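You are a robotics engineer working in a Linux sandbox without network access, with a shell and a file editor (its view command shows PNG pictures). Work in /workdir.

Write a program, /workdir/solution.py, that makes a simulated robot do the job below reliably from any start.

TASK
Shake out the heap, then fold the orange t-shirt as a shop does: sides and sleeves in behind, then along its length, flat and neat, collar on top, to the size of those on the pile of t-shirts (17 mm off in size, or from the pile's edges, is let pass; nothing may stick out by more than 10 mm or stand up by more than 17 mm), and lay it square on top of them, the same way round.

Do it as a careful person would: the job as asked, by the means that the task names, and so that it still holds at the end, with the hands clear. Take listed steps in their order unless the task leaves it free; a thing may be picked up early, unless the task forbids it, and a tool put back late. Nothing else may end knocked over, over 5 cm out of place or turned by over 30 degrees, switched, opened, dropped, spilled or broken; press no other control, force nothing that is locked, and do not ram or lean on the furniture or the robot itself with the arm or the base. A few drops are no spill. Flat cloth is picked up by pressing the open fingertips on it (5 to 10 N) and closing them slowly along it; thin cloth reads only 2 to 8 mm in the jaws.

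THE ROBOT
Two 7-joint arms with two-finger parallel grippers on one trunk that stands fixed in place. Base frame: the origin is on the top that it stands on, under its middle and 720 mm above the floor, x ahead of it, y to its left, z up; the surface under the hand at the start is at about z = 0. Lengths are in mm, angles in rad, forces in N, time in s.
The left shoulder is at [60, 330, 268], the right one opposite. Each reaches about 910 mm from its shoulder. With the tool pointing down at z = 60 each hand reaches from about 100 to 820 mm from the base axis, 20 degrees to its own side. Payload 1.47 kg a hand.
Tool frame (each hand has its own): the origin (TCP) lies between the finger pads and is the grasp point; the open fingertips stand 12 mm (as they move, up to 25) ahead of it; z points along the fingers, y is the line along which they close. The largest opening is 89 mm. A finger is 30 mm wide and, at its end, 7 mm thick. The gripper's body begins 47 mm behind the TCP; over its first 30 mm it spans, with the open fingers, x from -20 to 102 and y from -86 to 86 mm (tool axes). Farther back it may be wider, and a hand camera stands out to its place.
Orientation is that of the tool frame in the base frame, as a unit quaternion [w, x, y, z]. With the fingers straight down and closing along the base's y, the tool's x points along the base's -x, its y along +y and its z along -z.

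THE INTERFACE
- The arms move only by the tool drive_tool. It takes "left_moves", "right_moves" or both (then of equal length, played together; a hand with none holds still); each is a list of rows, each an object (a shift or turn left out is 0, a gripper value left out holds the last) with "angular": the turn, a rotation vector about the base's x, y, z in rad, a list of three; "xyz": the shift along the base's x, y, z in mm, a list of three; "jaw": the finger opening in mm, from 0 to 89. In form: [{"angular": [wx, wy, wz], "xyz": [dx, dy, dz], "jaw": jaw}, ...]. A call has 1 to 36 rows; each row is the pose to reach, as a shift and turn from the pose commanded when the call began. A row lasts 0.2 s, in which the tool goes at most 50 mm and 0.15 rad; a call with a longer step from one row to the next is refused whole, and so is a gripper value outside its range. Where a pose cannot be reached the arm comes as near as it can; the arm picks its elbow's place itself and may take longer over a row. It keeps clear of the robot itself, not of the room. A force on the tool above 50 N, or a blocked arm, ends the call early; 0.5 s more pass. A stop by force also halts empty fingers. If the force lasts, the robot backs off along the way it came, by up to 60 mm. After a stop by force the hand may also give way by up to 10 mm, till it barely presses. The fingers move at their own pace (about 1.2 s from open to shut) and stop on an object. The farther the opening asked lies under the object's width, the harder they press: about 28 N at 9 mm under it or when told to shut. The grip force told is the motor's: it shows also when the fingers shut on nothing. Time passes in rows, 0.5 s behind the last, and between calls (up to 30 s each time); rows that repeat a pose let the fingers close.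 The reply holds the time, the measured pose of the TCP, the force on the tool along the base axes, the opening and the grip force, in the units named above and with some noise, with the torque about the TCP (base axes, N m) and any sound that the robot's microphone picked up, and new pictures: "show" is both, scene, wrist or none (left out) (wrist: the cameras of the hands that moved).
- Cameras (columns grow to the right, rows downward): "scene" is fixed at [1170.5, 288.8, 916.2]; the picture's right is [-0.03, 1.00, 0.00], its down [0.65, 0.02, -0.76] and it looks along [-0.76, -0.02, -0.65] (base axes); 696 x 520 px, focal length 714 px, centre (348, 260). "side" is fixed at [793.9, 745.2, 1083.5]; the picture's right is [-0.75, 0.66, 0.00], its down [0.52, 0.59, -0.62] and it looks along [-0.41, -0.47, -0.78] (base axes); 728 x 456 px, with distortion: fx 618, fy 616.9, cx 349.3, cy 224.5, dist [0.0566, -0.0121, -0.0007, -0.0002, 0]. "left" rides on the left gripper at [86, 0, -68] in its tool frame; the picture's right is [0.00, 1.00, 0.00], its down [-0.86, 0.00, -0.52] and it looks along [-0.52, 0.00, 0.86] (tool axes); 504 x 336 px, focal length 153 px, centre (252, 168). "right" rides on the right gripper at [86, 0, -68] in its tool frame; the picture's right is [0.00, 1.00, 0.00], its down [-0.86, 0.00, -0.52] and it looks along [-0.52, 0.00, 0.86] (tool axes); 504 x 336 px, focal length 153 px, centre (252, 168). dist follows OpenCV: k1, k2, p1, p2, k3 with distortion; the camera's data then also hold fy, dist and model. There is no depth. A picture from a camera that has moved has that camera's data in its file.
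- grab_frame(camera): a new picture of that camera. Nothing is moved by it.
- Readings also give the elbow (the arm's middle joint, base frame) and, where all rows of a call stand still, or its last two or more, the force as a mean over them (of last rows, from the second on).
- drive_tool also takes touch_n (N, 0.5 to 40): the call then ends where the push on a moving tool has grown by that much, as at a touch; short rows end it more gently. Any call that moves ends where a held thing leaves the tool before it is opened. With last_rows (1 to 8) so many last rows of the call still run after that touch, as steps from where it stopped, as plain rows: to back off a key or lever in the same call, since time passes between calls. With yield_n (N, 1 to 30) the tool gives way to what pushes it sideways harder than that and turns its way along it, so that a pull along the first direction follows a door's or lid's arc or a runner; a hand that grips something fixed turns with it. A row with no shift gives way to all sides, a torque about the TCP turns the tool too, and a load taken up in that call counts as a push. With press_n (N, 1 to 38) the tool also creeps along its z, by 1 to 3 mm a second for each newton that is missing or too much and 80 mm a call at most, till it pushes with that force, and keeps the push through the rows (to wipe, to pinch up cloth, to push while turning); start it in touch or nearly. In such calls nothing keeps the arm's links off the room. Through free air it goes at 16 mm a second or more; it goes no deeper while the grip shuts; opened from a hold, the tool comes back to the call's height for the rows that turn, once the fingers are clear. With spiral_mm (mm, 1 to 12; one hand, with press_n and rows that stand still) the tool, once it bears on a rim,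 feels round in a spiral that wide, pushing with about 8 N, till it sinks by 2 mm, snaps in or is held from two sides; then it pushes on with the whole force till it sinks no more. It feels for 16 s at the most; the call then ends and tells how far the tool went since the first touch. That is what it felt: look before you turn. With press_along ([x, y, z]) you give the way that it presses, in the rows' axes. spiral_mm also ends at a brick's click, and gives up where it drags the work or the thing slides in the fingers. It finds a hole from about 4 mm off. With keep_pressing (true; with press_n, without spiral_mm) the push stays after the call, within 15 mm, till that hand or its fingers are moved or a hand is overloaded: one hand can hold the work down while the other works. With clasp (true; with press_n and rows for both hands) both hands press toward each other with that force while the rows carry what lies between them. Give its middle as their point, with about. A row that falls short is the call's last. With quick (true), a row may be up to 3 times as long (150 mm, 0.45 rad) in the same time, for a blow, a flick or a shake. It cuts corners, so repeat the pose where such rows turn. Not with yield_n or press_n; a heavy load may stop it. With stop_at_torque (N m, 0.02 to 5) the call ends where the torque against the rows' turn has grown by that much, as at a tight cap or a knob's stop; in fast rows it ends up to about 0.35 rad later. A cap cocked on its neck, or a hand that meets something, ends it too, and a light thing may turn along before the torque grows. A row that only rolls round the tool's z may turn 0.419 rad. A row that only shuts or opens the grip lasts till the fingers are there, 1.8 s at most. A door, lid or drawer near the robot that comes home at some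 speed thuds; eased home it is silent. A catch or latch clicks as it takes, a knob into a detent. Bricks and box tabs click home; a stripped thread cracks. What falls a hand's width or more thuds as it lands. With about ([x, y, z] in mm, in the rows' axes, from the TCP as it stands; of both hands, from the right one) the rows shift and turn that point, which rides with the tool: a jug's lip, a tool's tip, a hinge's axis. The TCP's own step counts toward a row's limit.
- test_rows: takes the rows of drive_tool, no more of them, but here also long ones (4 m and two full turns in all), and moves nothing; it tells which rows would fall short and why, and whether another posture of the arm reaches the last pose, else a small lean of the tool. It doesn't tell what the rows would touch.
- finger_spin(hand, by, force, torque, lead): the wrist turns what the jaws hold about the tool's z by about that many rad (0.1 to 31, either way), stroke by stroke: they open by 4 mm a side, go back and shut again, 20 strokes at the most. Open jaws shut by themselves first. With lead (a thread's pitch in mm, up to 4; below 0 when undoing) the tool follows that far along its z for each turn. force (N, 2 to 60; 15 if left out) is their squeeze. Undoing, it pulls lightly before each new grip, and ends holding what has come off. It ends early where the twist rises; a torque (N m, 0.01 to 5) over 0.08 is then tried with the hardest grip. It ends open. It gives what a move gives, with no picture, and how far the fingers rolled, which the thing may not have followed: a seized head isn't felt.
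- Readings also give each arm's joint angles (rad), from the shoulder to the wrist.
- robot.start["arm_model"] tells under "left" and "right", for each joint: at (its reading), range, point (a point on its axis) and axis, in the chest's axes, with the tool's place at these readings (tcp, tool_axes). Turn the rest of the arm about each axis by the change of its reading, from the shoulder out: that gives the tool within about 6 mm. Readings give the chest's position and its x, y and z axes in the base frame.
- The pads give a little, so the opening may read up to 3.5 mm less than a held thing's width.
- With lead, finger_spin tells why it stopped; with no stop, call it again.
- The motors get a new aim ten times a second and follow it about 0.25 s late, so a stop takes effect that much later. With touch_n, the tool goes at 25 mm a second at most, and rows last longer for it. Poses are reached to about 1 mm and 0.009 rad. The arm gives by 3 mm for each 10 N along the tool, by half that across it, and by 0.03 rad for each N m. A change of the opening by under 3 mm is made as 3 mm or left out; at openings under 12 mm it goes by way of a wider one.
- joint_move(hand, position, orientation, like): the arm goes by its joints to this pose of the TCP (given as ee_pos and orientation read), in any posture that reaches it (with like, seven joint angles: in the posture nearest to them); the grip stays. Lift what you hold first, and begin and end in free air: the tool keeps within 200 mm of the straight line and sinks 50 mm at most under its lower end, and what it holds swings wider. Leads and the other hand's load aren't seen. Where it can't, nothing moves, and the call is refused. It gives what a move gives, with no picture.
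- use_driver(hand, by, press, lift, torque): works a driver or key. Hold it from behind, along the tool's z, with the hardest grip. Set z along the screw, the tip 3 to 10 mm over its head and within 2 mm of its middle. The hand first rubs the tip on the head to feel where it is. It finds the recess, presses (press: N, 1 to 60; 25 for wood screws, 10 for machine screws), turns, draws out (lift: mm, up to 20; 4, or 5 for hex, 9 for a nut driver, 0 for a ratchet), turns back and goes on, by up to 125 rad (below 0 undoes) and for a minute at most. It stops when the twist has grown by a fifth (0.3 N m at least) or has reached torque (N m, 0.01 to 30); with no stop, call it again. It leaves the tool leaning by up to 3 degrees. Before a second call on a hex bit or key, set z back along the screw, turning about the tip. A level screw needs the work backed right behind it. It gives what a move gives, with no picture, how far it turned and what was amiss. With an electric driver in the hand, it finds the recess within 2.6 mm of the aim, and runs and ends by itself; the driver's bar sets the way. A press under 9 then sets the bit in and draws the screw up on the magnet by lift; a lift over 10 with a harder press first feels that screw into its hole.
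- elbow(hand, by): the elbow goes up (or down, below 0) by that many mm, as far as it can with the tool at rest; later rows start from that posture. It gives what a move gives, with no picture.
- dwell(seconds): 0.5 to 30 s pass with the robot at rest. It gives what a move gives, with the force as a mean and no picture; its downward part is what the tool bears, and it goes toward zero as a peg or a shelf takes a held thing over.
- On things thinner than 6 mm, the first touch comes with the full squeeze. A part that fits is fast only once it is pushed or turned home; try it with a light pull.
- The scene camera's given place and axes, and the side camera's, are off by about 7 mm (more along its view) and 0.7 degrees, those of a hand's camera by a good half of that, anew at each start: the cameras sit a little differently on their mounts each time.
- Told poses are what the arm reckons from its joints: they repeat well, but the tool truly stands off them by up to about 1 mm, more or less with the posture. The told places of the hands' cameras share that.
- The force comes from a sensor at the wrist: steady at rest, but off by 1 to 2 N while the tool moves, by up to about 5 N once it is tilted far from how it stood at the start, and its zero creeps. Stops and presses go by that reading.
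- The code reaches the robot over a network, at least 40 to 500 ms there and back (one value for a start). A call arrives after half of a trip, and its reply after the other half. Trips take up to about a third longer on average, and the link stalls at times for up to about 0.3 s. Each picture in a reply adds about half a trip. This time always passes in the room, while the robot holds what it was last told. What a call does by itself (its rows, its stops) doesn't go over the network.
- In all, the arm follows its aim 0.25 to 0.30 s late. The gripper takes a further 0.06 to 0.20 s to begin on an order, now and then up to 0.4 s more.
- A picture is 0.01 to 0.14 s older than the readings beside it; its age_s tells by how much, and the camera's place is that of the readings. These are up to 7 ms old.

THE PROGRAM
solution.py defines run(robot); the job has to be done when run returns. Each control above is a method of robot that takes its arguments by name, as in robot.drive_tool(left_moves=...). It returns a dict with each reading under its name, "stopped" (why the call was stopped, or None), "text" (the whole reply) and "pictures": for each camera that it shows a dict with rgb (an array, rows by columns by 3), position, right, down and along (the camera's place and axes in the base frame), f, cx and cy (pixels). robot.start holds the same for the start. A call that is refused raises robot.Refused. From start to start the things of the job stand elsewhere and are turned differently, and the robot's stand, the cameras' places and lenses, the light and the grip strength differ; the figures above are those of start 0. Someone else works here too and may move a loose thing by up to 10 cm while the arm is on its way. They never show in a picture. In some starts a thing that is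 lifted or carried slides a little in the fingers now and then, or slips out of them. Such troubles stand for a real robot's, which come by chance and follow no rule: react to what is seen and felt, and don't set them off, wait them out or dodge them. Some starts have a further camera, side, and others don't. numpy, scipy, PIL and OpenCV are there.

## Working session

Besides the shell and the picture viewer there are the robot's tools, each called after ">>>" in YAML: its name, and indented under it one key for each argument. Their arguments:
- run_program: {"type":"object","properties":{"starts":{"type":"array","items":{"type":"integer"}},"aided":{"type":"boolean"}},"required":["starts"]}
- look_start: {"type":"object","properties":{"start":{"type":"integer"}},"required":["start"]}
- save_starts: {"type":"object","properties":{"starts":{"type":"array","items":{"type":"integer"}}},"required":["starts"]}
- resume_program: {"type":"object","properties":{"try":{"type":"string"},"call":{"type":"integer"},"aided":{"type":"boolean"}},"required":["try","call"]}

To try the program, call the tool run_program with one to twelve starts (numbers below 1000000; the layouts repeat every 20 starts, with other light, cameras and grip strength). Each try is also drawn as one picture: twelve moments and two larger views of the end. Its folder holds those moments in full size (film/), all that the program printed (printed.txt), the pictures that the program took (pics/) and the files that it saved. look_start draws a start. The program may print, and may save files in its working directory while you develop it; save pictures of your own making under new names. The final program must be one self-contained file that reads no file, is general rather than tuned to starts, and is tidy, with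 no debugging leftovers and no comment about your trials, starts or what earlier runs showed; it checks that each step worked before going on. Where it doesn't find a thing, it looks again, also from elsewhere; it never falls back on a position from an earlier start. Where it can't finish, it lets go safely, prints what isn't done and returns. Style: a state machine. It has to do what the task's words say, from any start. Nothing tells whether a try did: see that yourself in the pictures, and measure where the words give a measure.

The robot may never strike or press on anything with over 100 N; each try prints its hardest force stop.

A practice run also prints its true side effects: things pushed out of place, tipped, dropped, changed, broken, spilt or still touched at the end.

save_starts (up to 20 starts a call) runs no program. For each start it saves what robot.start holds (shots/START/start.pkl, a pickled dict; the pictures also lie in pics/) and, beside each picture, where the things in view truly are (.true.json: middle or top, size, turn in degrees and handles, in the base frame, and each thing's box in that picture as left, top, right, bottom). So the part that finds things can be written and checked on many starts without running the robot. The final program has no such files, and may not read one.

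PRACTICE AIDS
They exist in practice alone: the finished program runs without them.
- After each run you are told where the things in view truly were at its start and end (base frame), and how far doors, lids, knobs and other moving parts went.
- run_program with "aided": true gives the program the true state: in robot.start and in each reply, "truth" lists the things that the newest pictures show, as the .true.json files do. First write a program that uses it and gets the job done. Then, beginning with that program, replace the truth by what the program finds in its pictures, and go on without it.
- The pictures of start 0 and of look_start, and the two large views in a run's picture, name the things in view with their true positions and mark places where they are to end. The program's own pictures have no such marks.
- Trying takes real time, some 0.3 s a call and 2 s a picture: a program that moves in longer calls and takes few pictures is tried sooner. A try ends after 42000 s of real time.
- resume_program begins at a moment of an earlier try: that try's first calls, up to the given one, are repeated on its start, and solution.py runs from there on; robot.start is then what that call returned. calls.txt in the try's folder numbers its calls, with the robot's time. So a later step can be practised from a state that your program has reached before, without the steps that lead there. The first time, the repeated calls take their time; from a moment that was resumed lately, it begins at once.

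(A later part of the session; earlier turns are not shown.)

View /workdir/view/a.png

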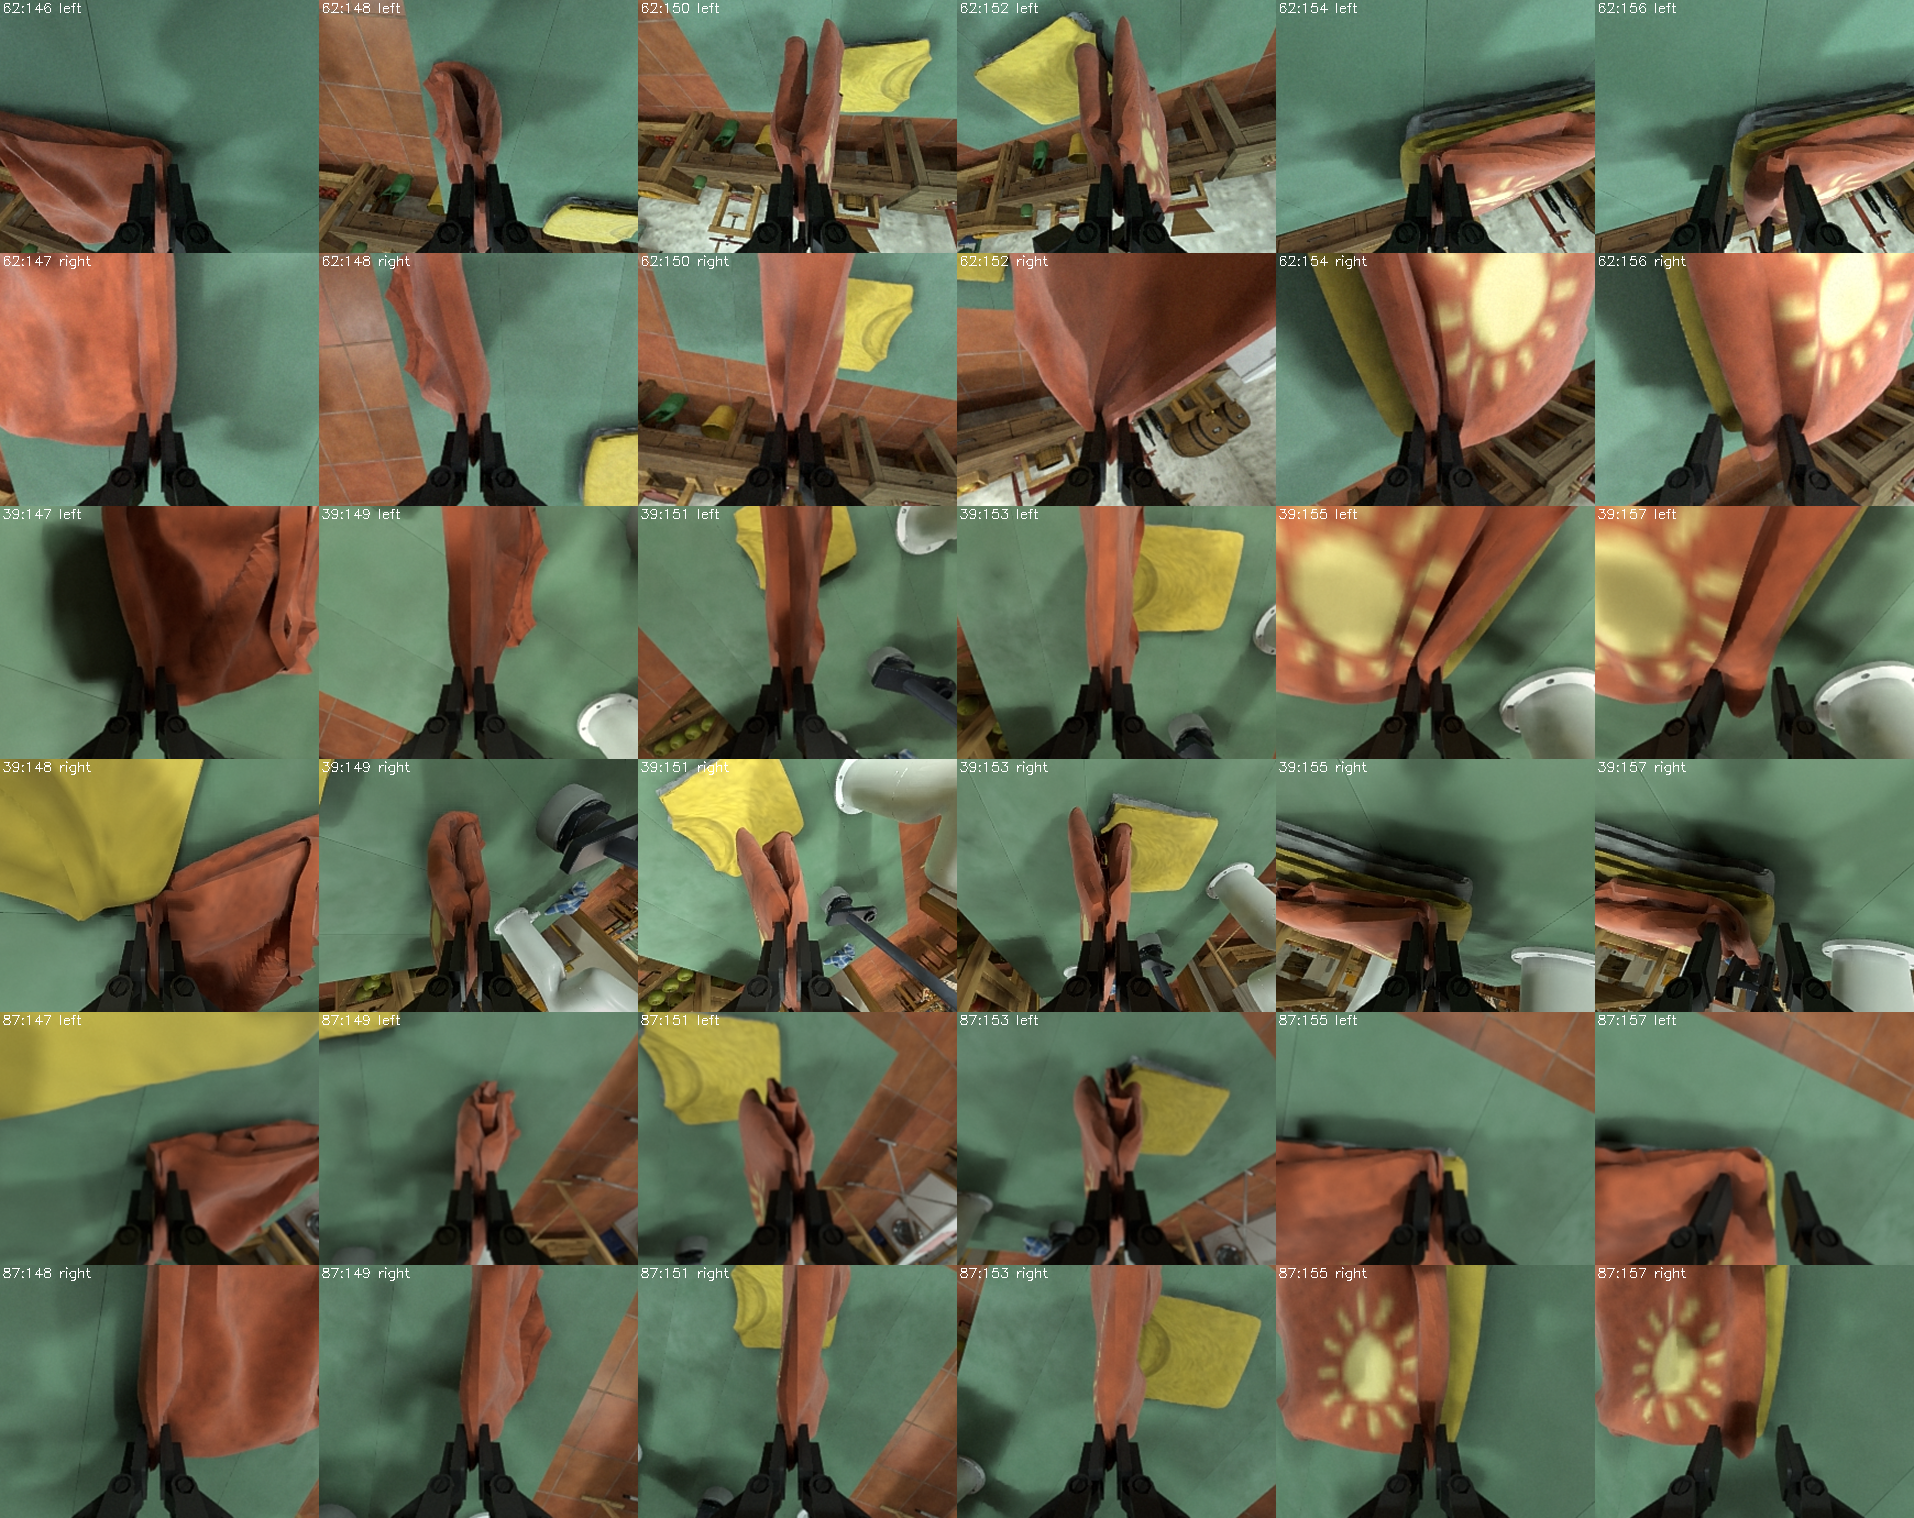

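```bash
cd /workdir; wc -l src/* dev/*.py; cat src/a_head.py src/b_arm.py
```

```text
    92 src/a_head.py
   135 src/b_arm.py
   281 src/c_plan.py
   318 src/d_see.py
   214 src/e_move.py
   143 src/f_shape.py
   221 src/g_paths.py
   263 src/h_job.py
    11 dev/calls.py
    39 dev/caps.py
     2 dev/e0.py
    13 dev/e1.py
    74 dev/e2.py
    49 dev/e3.py
     3 dev/ed.py
    25 dev/ends.py
     5 dev/env.py
    22 dev/geo.py
     2 dev/head.py
    15 dev/kin.py
    28 dev/layouts.py
    94 dev/lib0.py
    24 dev/logwrap.py
   224 dev/mock.py
    15 dev/mont.py
    22 dev/plot.py
    14 dev/pt.py
     8 dev/says.py
    17 dev/seq.py
    24 dev/showlog.py
  1626 dev/sol007.py
    35 dev/strip.py
    48 dev/study.py
    37 dev/trace.py
    10 dev/whyhook.py
    18 dev/x1.py
   161 dev/x2.py
   149 dev/x3.py
   104 dev/x4.py
    17 dev/xlib.py
  4602 total
"""Shakes out the orange t-shirt, folds it as a shop does and lays it on the pile.

Lengths are in mm, angles in rad, forces in N, all in the robot's base frame.
"""
import itertools
from dataclasses import dataclass, replace

import cv2
import numpy as np
from scipy import ndimage
from scipy.optimize import least_squares
from scipy.spatial.transform import Rotation

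HANDS = ("left", "right")
UP = np.array([0.0, 0.0, 1.0])


class Setback(Exception):
    """A step did not work out; the state machine looks again and carries on from what it sees."""


# ---------------------------------------------------------------- plane geometry

def unit(v):
    v = np.asarray(v, float)
    return v / np.maximum(np.linalg.norm(v, axis=-1, keepdims=True), 1e-9)


def heading(v):
    v = np.asarray(v, float)
    return np.arctan2(v[..., 1], v[..., 0])


def direction(angle):
    return np.stack([np.cos(angle), np.sin(angle)], -1)


def left_of(v):
    v = np.asarray(v, float)
    return np.stack([-v[..., 1], v[..., 0]], -1)


def wrap(angle, period=2 * np.pi):
    return (angle + period / 2) % period - period / 2


def length(v):
    return np.linalg.norm(v, axis=-1)


def at_height(xy, z):
    xy = np.asarray(xy, float)[..., :2]
    return np.concatenate([xy, np.broadcast_to(z, xy.shape[:-1])[..., None]], -1)


@dataclass
class Frame:
    """A place on the table with a forward direction; local points are (ahead, to the left)."""
    origin: np.ndarray
    angle: float

    @property
    def ahead(self):
        return direction(self.angle)

    @property
    def left(self):
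        return left_of(self.ahead)

    def world(self, local):
        local = np.asarray(local, float)
        return self.origin + local[..., :1] * self.ahead + local[..., 1:2] * self.left

    def local(self, points):
        offset = np.asarray(points, float)[..., :2] - self.origin
        return np.stack([offset @ self.ahead, offset @ self.left], -1)


@dataclass
class Box(Frame):
    """A rectangle about its origin, up to a height."""
    size: np.ndarray = None
    top: float = 0.0

    def distance(self, points):
        """Signed distance in the plane from the outline, below 0 inside."""
        over = np.abs(self.local(points)) - self.size / 2
        return length(np.maximum(over, 0)) + np.minimum(over.max(-1), 0)

    def corners(self):
        return self.world(np.array([[1, 1], [1, -1], [-1, -1], [-1, 1]]) * self.size / 2)


# ---------------------------------------------------------------- the arms' shape and reach

# (link, from, to, radius) with all joints at zero; from the shoulder, y toward the robot's middle
LINK_CAPSULES = [
    (0, (0, 0, -225), (0, 0, -110), 72), (1, (0, 0, -60), (0, 0, -60), 62), (1, (0, -12, 0), (0, 30, 0), 62),
    (2, (0, 76, 0), (0, 70, 95), 60), (2, (0, 30, 130), (0, 0, 190), 60),
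    (3, (10, 0, 245), (52, 0, 293), 45),
    (4, (52, -62, 293), (-15, -55, 365), 40), (4, (-25, -15, 410), (-25, 0, 460), 42),
    (5, (-25, -20, 500), (-25, -58, 545), 38), (5, (-25, -68, 590), (-25, -66, 635), 38),
    (6, (-25, 0, 635), (-60, 0, 630), 44), (6, (-101, 0, 622), (-101, 0, 735), 45)]
# (centre in the tool frame, radius), with the fingers half open
HAND_BALLS = [((0, 22, -85), 42), ((0, -22, -85), 42), ((-26, 0, -92), 28), ((48, 0, -100), 26), ((81, 0, -76), 26),
              ((0, 46, -45), 24), ((0, -46, -45), 24), ((0, 16, 6), 17), ((0, -16, 6), 17)]
POST_BALLS = ([((0, 0, 15), 46)] + [((x, 0, 60), 38) for x in (18, -30, -85)]
              + [((-48, 0, z), 26) for z in range(100, 900, 40)])
JOINT_MM = 200.0     # what a radian of room at a joint's limit counts as, in mm of clearance


def rotation_vectors(matrices):
    return Rotation.from_matrix(matrices.reshape(-1, 3, 3)).as_rotvec().reshape(matrices.shape[:-1])


def rotation_matrices(vectors):
    return Rotation.from_rotvec(vectors.reshape(-1, 3)).as_matrix().reshape(vectors.shape + (3,))


def ball_gap(centres, radii, others, other_radii):
    """The smallest gap between two sets of balls; leading axes are broadcast."""
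    a, b = centres.astype(np.float32), others.astype(np.float32)
    a = np.concatenate([-2 * a, np.einsum("...i,...i", a, a)[..., None] + 1, np.ones_like(a[..., :1])], -1)
    b = np.concatenate([b, np.ones_like(b[..., :1]), np.einsum("...i,...i", b, b)[..., None]], -1)
    gaps = np.sqrt(a @ np.ascontiguousarray(np.swapaxes(b, -1, -2)))
    gaps -= (radii[:, None] + other_radii).astype(np.float32)
    return gaps.reshape(gaps.shape[:-2] + (-1,)).min(-1).astype(float)


class Arm:
    """Kinematics of one arm for many postures at once."""

    def __init__(self, start, hand):
        model, chest = start["arm_model"][hand], np.array(start["chest position"], float)
        axes = np.array(start["chest axes"], float)
        self.limits = np.array(model["range"], float)
        self._set(np.array(model["point"]) @ axes + chest, np.array(model["axis"]) @ axes,
                  np.array(model["tcp"]) @ axes + chest, (np.array(model["tool_axes"]) @ axes).T)
        turns, shifts = self._links(-np.array([model["at"]], float))
        self._set(*(part[0] for part in self._geometry(turns, shifts)))
        self.shoulder = self.points[0]
        inward = np.array([1, -np.sign(self.shoulder[1]), 1])
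        balls = []
        for link, a, b, radius in LINK_CAPSULES:
            count = int(np.ceil(length(np.subtract(b, a)) / (1.3 * radius))) + 1
            balls += [(link, self.shoulder + p * inward, radius) for p in np.linspace(a, b, count)]
        balls += [(7, self.tcp + self.tool @ centre, radius) for centre, radius in HAND_BALLS]
        self.ball_link, self.ball_centre, self.radii = (np.array(part) for part in zip(*balls))
        self.is_finger = np.arange(len(balls)) >= len(balls) - 2

    def _set(self, points, axes, tcp, tool):
        self.points, self.axes, self.tcp = points, unit(axes), tcp
        self.tool = Rotation.from_matrix(tool).as_matrix()
        self.cross = np.cross(np.eye(3)[None], self.axes[:, None])

    def _links(self, q):
        turns, shifts = np.empty((len(q), 8, 3, 3)), np.zeros((len(q), 8, 3))
        turns[:, 0] = np.eye(3)
        own = (np.eye(3) + np.sin(q)[..., None, None] * self.cross
               + (1 - np.cos(q))[..., None, None] * (self.cross @ self.cross))
        for i in range(7):
            turns[:, i + 1] = turns[:, i] @ own[:, i]
            shifts[:, i + 1] = shifts[:, i] + (turns[:, i] - turns[:, i + 1]) @ self.points[i]
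        return turns, shifts

    def _geometry(self, turns, shifts):
        points = np.einsum("nkij,kj->nki", turns[:, :7], self.points) + shifts[:, :7]
        axes = np.einsum("nkij,kj->nki", turns[:, :7], self.axes)
        return points, axes, turns[:, 7] @ self.tcp + shifts[:, 7], turns[:, 7] @ self.tool

    def pose(self, q):
        return self._geometry(*self._links(q))[2:]

    def balls(self, q):
        turns, shifts = self._links(q.reshape(-1, 7))
        centres = np.concatenate([self.ball_centre[self.ball_link == link] @ np.swapaxes(turns[:, link], 1, 2)
                                  + shifts[:, link, None] for link in range(8)], 1)
        return centres.reshape(q.shape[:-1] + centres.shape[1:])

    def step(self, q, position, turn, rounds=3):
        """The postures that the controller reaches from q, and by how many mm they miss."""
        for i in range(rounds + 1):
            points, axes, tcp, tool = self._geometry(*self._links(q))
            miss = turn @ np.swapaxes(tool, 1, 2)
            error = np.concatenate([(position - tcp) / 1000, np.stack(
                [miss[:, 2, 1] - miss[:, 1, 2], miss[:, 0, 2] - miss[:, 2, 0], miss[:, 1, 0] - miss[:, 0, 1]], 1) / 2], 1)
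            if i == rounds:
                return q, 1000 * length(error[:, :3]) + 150 * length(error[:, 3:])
            jacobian = np.concatenate([np.cross(axes, tcp[:, None] - points) / 1000, axes], 2)
            gram = np.swapaxes(jacobian, 1, 2) @ jacobian + 1e-4 * np.eye(6)
            change = (jacobian @ np.linalg.solve(gram, error[..., None]))[..., 0]
            q = q + change * np.minimum(1, 0.6 / np.maximum(np.abs(change).max(1, keepdims=True), 1e-9))

    def posture(self, position, turn):
        """Elbow-up postures with the arm in one upright plane, and by how many mm they miss."""
        upper, fore, hand = np.diff([self.points[1], self.points[3], self.points[5], self.tcp], axis=0)[:, ::2]
        wrist = position - turn[:, :, 2] * hand[1] - self.shoulder
        azimuth = heading(wrist)
        lean = np.arctan2((turn[:, :2, 2] * direction(azimuth)).sum(1), -turn[:, 2, 2])
        out, up = length(wrist[:, :2]) + hand[0] * np.cos(lean), wrist[:, 2] + hand[0] * np.sin(lean)
        a, b = length(upper), length(fore)
        bend = np.arccos(np.clip((out ** 2 + up ** 2 - a * a - b * b) / (2 * a * b), -0.95, 0.99))
        q = np.zeros((len(position), 7))
        q[:, 0] = azimuth * self.axes[0, 2]
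        q[:, 1] = np.arctan2(out, up) - np.arctan2(b * np.sin(bend), a + b * np.cos(bend)) - np.arctan2(*upper)
        q[:, 3] = bend + np.arctan2(*upper) - np.arctan2(*fore)
        q[:, 5] = np.pi - lean - q[:, 1] - q[:, 3]
        roll = np.swapaxes(self.pose(q)[1], 1, 2) @ turn
        q[:, 6] = heading(roll[:, :2, 0]) * (self.axes[6] @ self.tool[:, 2])
        return self.step(q, position, turn, 4)

    def follow(self, positions, turns):
        """The postures along paths (paths by steps by ...), and by how many mm they miss."""
        reached = [self.posture(positions[:, 0], turns[:, 0])]
        for i in range(1, positions.shape[1]):
            reached.append(self.step(reached[-1][0], positions[:, i], turns[:, i]))
        return (np.stack(part, 1) for part in zip(*reached))

    def joint_room(self, q):
        """Room to the joints' limits and to the stretched elbow, in mm of clearance."""
        room = np.minimum(q - self.limits[:, 0], self.limits[:, 1] - q).min(-1)
        return JOINT_MM * np.minimum(room, q[..., 3] - 0.6)

    def self_gap(self, balls):
        near, far = self.ball_link <= 2, self.ball_link >= 6
        return ball_gap(balls[..., near, :], self.radii[near], balls[..., far, :], self.radii[far])
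```

```bash
cd /workdir; cat src/c_plan.py
```

```text
# ---------------------------------------------------------------- planning of hand paths
# A track is an array of keys, each [x, y of the fingertips, height of their lowest corner, heading of the closing
# line, lean of the fingers along that line and across it, 1 where the hand may lean any way, opening of the jaws].

TIP = 25.0               # from the TCP to the half-shut fingertips
FINGER_WIDTH, FINGER_THICKNESS = 30.0, 7.0
MOST_PITCH = 0.55
FURNITURE_TOP = 325.0    # the arms stay above this wherever the floor is not seen beside the table
SAFE = 0.0               # margins are in mm beyond the clearance that is asked for
COMFORT, AMPLE = 14.0, 25.0
TIGHTEST = -8.0          # the least margin with which a path is still taken; the balls are then just apart
# how far a hand may be turned, leant and pitched away from its track, to gain room
TAKING_PLAY, CARRYING_PLAY, DROPPING_PLAY = (0.5, 0.0, 0.5), (0.7, 0.8, 0.6), (0.5, 0.35, 0.5)


def other_hand(hand):
    return HANDS[1 - HANDS.index(hand)]


def worth(margin):
    """Clearance is worth having up to a point, and lacking it costs dearly."""
    return np.where(margin < SAFE, 3 * margin - 10 - 100 * (margin < TIGHTEST), 0.6 * np.minimum(margin, AMPLE))


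def key(xy, z, closing, lean=0.0, pitch=0.0, free=0.0, opening=0.0):
    xy = np.asarray(xy, float)
    return np.stack(np.broadcast_arrays(xy[..., 0], xy[..., 1], z, closing, lean, pitch, free, opening), -1).astype(float)


def track(*keys):
    return np.stack(np.broadcast_arrays(*keys), -2)


def raised(keys, by):
    return keys + by * np.eye(8)[2]


def opened(keys, opening):
    return keys + (opening - keys[..., 7:]) * np.eye(8)[7]


def turned(keys, by):
    """The same fingertip path and lean with the hand turned about the upright."""
    by = np.asarray(by)[..., None]
    keys = keys + by * np.eye(8)[3]
    keys[..., 4:6] = keys[..., 4:6] * np.cos(by) - left_of(keys[..., 4:6]) * np.sin(by)
    return keys


def subdivide(keys, counts):
    parts = [keys[..., i, None, :] + (keys[..., i + 1, None, :] - keys[..., i, None, :])
             * (np.arange(1, n + 1) / n)[:, None] for i, n in enumerate(counts) if n]
    return np.concatenate([keys[..., :1, :]] + parts, -2)


def steps_between(keys, mm=80.0, rad=0.35):
    """Into how many steps each leg is cut for checking; legs that hardly move are left out."""
    change = np.diff(keys, axis=-2)
    need = np.maximum(length(change[..., :3]) / mm, length(change[..., 3:6]) / rad)
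    return np.ceil(need.max(tuple(range(need.ndim - 1))) - 0.15).astype(int)


def corner_drop(turns, opening):
    """How far the lowest corner of the fingertips lies under their middle."""
    return np.abs(turns[..., 2, 0]) * FINGER_WIDTH / 2 + np.abs(turns[..., 2, 1]) * (opening / 2 + FINGER_THICKNESS)


def tool_poses(arm, keys):
    """TCP positions and orientations for keys, leaning as far as the arm's reach asks for."""
    offset = keys[..., :2] - arm.shoulder[:2]
    radial, closing = unit(offset), direction(keys[..., 3])
    across = left_of(closing)
    wished = keys[..., 4:5] * closing + keys[..., 5:6] * across
    leans = np.linspace(-0.9, 1.2, 43)
    out = length(offset)[..., None] - 272 * np.sin(leans) - 76 * np.cos(leans)
    up = keys[..., 2:3] + 272 * np.cos(leans) - 76 * np.sin(leans) - arm.shoulder[2]
    span = np.hypot(out, up)
    extra = leans - (wished * radial).sum(-1, keepdims=True)
    strain = np.maximum(np.maximum(span - 615, 195 - span), np.maximum(130 - out, 0)) + 25 * np.abs(extra)
    weight = np.exp(strain.min(-1, keepdims=True) - strain)
    need = (weight * extra).sum(-1) / weight.sum(-1)
    share = (radial * across).sum(-1)
    pitch = np.clip(need * share / np.maximum(share ** 2, 0.3), -MOST_PITCH - keys[..., 5], MOST_PITCH - keys[..., 5])
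    free = keys[..., 6:7]
    lean = wished + (1 - free) * pitch[..., None] * across + free * need[..., None] * radial
    upright = np.stack([at_height(across, 0), at_height(closing, 0), np.broadcast_to(-UP, keys[..., :3].shape)], -1)
    turns = rotation_matrices(at_height(-left_of(lean), 0)) @ upright
    return keys[..., :3] - TIP * turns[..., 2] + corner_drop(turns, keys[..., 7])[..., None] * UP, turns


def leaning_apart(tracks):
    """Hands that work close together point at each other a little, which keeps the wrists apart."""
    tracks = [t.copy() for t in tracks]
    for own, other in itertools.permutations(tracks, 2):
        toward = other[..., :2] - own[..., :2]
        lean = np.clip((200 - length(toward)) / 300, 0, 0.25)
        own[..., 5] += lean * (unit(toward) * left_of(direction(own[..., 3]))).sum(-1)
    return tracks


@dataclass
class Plan:
    """The track of each hand that works, and the postures in which both arms begin."""
    keys: dict
    starts: dict
    margin: float
    cost: float

    @property
    def score(self):
        return worth(self.margin) - self.cost

    @property
    def promise(self):
        """The score to be hoped for once the hands have been leant out of the way."""
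        return min(self.margin, AMPLE) / 2 + 2 * min(self.margin + 50, 0) - self.cost


class Planner:
    """Rates paths by their clearance from the room, the pile and the robot itself."""

    def __init__(self, start):
        self.arms = {hand: Arm(start, hand) for hand in HANDS}
        self.post = np.array([c for c, _ in POST_BALLS], float), np.array([r for _, r in POST_BALLS], float)
        self.room = None
        self.pile = None
        self.rests = {hand: self._rest_postures(hand) for hand in HANDS}

    def clearance(self, hand, q):
        """The margins of each posture, one for each kind of obstacle, and the arm's balls."""
        arm = self.arms[hand]
        balls = arm.balls(q)
        moving = arm.ball_link >= 2
        centres, radii, finger = balls[..., moving, :], arm.radii[moving], arm.is_finger[moving]
        bottom = centres[..., 2] - radii
        gaps = [arm.joint_room(q) - 6, arm.self_gap(balls) - 15, ball_gap(centres, radii, *self.post) - 12,
                np.where(finger, np.inf, 2 * bottom - 4).min(-1)]
        if self.room is not None:
            beside, above = self.room.furniture_distance(centres), centres[..., 2] - FURNITURE_TOP
            gap = np.hypot(np.maximum(beside, 0), np.maximum(above, 0)) + np.minimum(np.maximum(beside, above), 0)
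            gaps.append((gap - radii - np.where(arm.ball_link[moving] > 2, 10, 14)).min(-1))
        if self.pile is not None:
            gap = np.maximum(self.pile.distance(centres) - radii, bottom - self.pile.top)
            gaps.append(np.where(finger, 4 * gap + 40, 2 * gap - 4).min(-1))
        return np.stack(gaps, -1), balls

    def between_arms(self, balls):
        return ball_gap(balls["left"], self.arms["left"].radii, balls["right"], self.arms["right"].radii) - 10

    def rate(self, hand, keys, counts):
        """Margins (by path, step and kind), first postures and balls for a batch of one hand's tracks."""
        postures, miss = self.arms[hand].follow(*tool_poses(self.arms[hand], subdivide(keys, counts)))
        margins, balls = self.clearance(hand, postures)
        return np.concatenate([margins, AMPLE + 5 - 10 * miss[..., None]], -1), postures[:, 0], balls

    def options(self, tracks, turns=(0.0, np.pi), orders=None):
        """All plans for each of a batch of jobs; tracks holds one or two arrays (jobs by keys by 8).

        The hands may swap tracks, and each may be turned by any of turns.
        """
        tracks, jobs = leaning_apart(tracks), len(tracks[0])
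        counts = steps_between(np.array(tracks))
        variants = [np.concatenate([turned(t, turn) for turn in turns]) for t in tracks]
        found = [[] for _ in range(jobs)]
        for hands in orders or itertools.permutations(HANDS, len(tracks)):
            rated = {hand: (keys, *self.rate(hand, keys, counts)) for hand, keys in zip(hands, variants)}
            for choice in itertools.product(range(len(turns)), repeat=len(hands)):
                keys, margins, starts, balls = ({hand: rated[hand][part][c * jobs:(c + 1) * jobs] for hand, c in zip(hands, choice)}
                                                for part in range(4))
                cost = sum(0.5 * np.abs(starts[hand][:, 6]) + 12 * abs(wrap(turns[c], np.pi)) for hand, c in zip(hands, choice))
                if len(hands) == 2:
                    gap = self.between_arms(balls).min(-1)
                else:
                    idle = other_hand(hands[0])
                    gaps = self.between_arms({**balls, idle: self.arms[idle].balls(self.rests[idle])[:, None, None]}).min(-1)
                    rest = np.argmax(np.minimum(gaps, 2 * AMPLE), 0)
                    gap, starts[idle] = gaps[rest, np.arange(jobs)], self.rests[idle][rest]
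                margin = np.min([gap] + [m.min((1, 2)) for m in margins.values()], 0)
                for job in range(jobs):
                    found[job].append(Plan({hand: k[job] for hand, k in keys.items()},
                                           {hand: q[job] for hand, q in starts.items()}, margin[job], cost[job]))
        return found

    def promises(self, tracks, **freedom):
        """For each of a batch of jobs, what its best plan promises."""
        return np.array([max(plan.promise for plan in plans) for first in range(0, len(tracks[0]), 18)
                         for plans in self.options([t[first:first + 18] for t in tracks], **freedom)])

    def ease(self, plan):
        """Turns and leans the hands, key by key, as little as gives their tracks room."""
        hands, keys = list(plan.keys), np.array(list(plan.keys.values()))
        last = keys.shape[1] - 7
        phase = np.clip(np.arange(keys.shape[1]) - 3, 0, last)
        spread = np.array([TAKING_PLAY] + [CARRYING_PLAY] * (last - 1) + [DROPPING_PLAY])
        counts = steps_between(keys)
        counts[3:-3] = np.maximum(counts[3:-3], 3)
        resting = {hand: self.arms[hand].balls(q) for hand, q in plan.starts.items()}

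        def try_out(xs):
            change = (np.tanh(xs).reshape(len(xs), len(hands), -1, 3) * spread)[:, :, phase]
            eased = turned(keys, change[..., 0])
            eased[..., 4:6] += change[..., 1:]
            rated = [self.rate(hand, eased[:, i], counts) for i, hand in enumerate(hands)]
            gaps = self.between_arms({**resting, **{hand: r[2] for hand, r in zip(hands, rated)}})
            margins = np.concatenate([gaps] + [r[0].reshape(len(xs), -1) for r in rated], 1)
            lack = np.maximum(COMFORT - margins, 0)
            return np.concatenate([lack * (1 + np.minimum(lack, 30) / 10), 6 * xs], 1), eased

        def slopes(x):
            misses = try_out(x + 0.05 * np.eye(len(x) + 1, len(x)))[0]
            return (misses[:-1] - misses[-1]).T / 0.05

        x = least_squares(lambda x: try_out(x[None])[0][0], np.zeros(len(hands) * spread.size), slopes, max_nfev=12, ftol=0.02).x
        return self.checked(replace(plan, keys=dict(zip(hands, try_out(x[None])[1][0])), cost=plan.cost + np.tanh(x) @ np.tanh(x)))

    def checked(self, plan):
        """The plan with its margin found in small steps."""
        counts = steps_between(np.array(list(plan.keys.values())), 30.0, 0.13)
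        balls, starts, margins = {hand: self.arms[hand].balls(q) for hand, q in plan.starts.items()}, dict(plan.starts), []
        for hand, keys in plan.keys.items():
            own, (starts[hand],), balls[hand] = self.rate(hand, keys[None], counts)
            margins.append(own.min())
        return Plan(plan.keys, starts, min(self.between_arms(balls).min(), *margins), plan.cost)

    def best_plan(self, jobs, costs=0.0, tries=4, **freedom):
        """The best plan for any of several jobs, each a list of tracks; and that job's number."""
        plans = []
        options = self.options([np.array(role) for role in zip(*jobs)], **freedom)
        for number, cost in enumerate(np.broadcast_to(costs, len(jobs))):
            plans += [(replace(plan, cost=plan.cost + cost), number) for plan in options[number]]
        plan, number = max(plans, key=lambda entry: entry[0].score)
        best = self.checked(plan), number
        for plan, number in sorted(plans, key=lambda entry: -entry[0].promise)[:tries]:
            if best[0].score < worth(COMFORT) - plan.cost - 6:
                best = max(best, (self.ease(plan), number), key=lambda entry: entry[0].score)
        return best

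    def posture(self, hand, keys):
        return self.arms[hand].posture(*tool_poses(self.arms[hand], keys))[0]

    def lookout(self, hand, radius=380, inward=0.2, z=440, turn=0.3, pitch=0.4):
        """A high pose from which the hand's camera overlooks the table."""
        shoulder = self.arms[hand].shoulder[:2]
        side = -np.sign(shoulder[1])
        return key(shoulder + radius * direction(side * inward), z, side * (inward + turn) - np.pi / 2, pitch=pitch, free=1)

    def _rest_postures(self, hand):
        return self.posture(hand, np.array([self.lookout(hand), self.lookout(hand, 380, -0.45, 450, 0.9, 0.3),
                                            self.lookout(hand, 270, -0.1, 560, 0.3, 0.2), self.lookout(hand, 420, -1.1, 480, 0.9, 0.3)]))

    def route(self, now, goals):
        """Legs (hand, posture) that take the arms, one at a time, to their goals; and the route's margin."""
        known = {}

        def leg_margin(hand, start, end, other):
            name = hand, start.tobytes(), end.tobytes(), other.tobytes()
            if name not in known:
                postures = np.linspace(start, end, 14)
                margins, balls = self.clearance(hand, postures)
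                heights = self.arms[hand].pose(postures)[0][:, 2]
                gaps = self.between_arms({hand: balls, other_hand(hand): self.arms[other_hand(hand)].balls(other)})
                margins = np.minimum(margins.min(-1), gaps)
                known[name] = min(margins.min() - min(margins[0], 0), heights.min() - min(*heights[[0, -1]], 170) + 35)
            return known[name]

        best = -np.inf, None, None
        for detours in sorted(itertools.product(range(5), repeat=2), key=np.count_nonzero):
            for first, then in itertools.product(itertools.permutations(HANDS), repeat=2):
                steps = [(hand, self.rests[hand][i - 1]) for hand, i in zip(first, detours) if i]
                state, legs, margin = dict(now), [], AMPLE
                for hand, end in steps + [(hand, goals[hand]) for hand in then]:
                    if np.abs(end - state[hand]).max() > 0.03:
                        margin = min(margin, leg_margin(hand, state[hand], end, state[other_hand(hand)]))
                        state[hand] = end
                        legs.append((hand, end))
                best = max(best, (worth(margin) - 4 * len(legs), margin, legs), key=lambda route: route[0])
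            if best[1] > AMPLE / 2:
                break
        return best[2], best[1]
```

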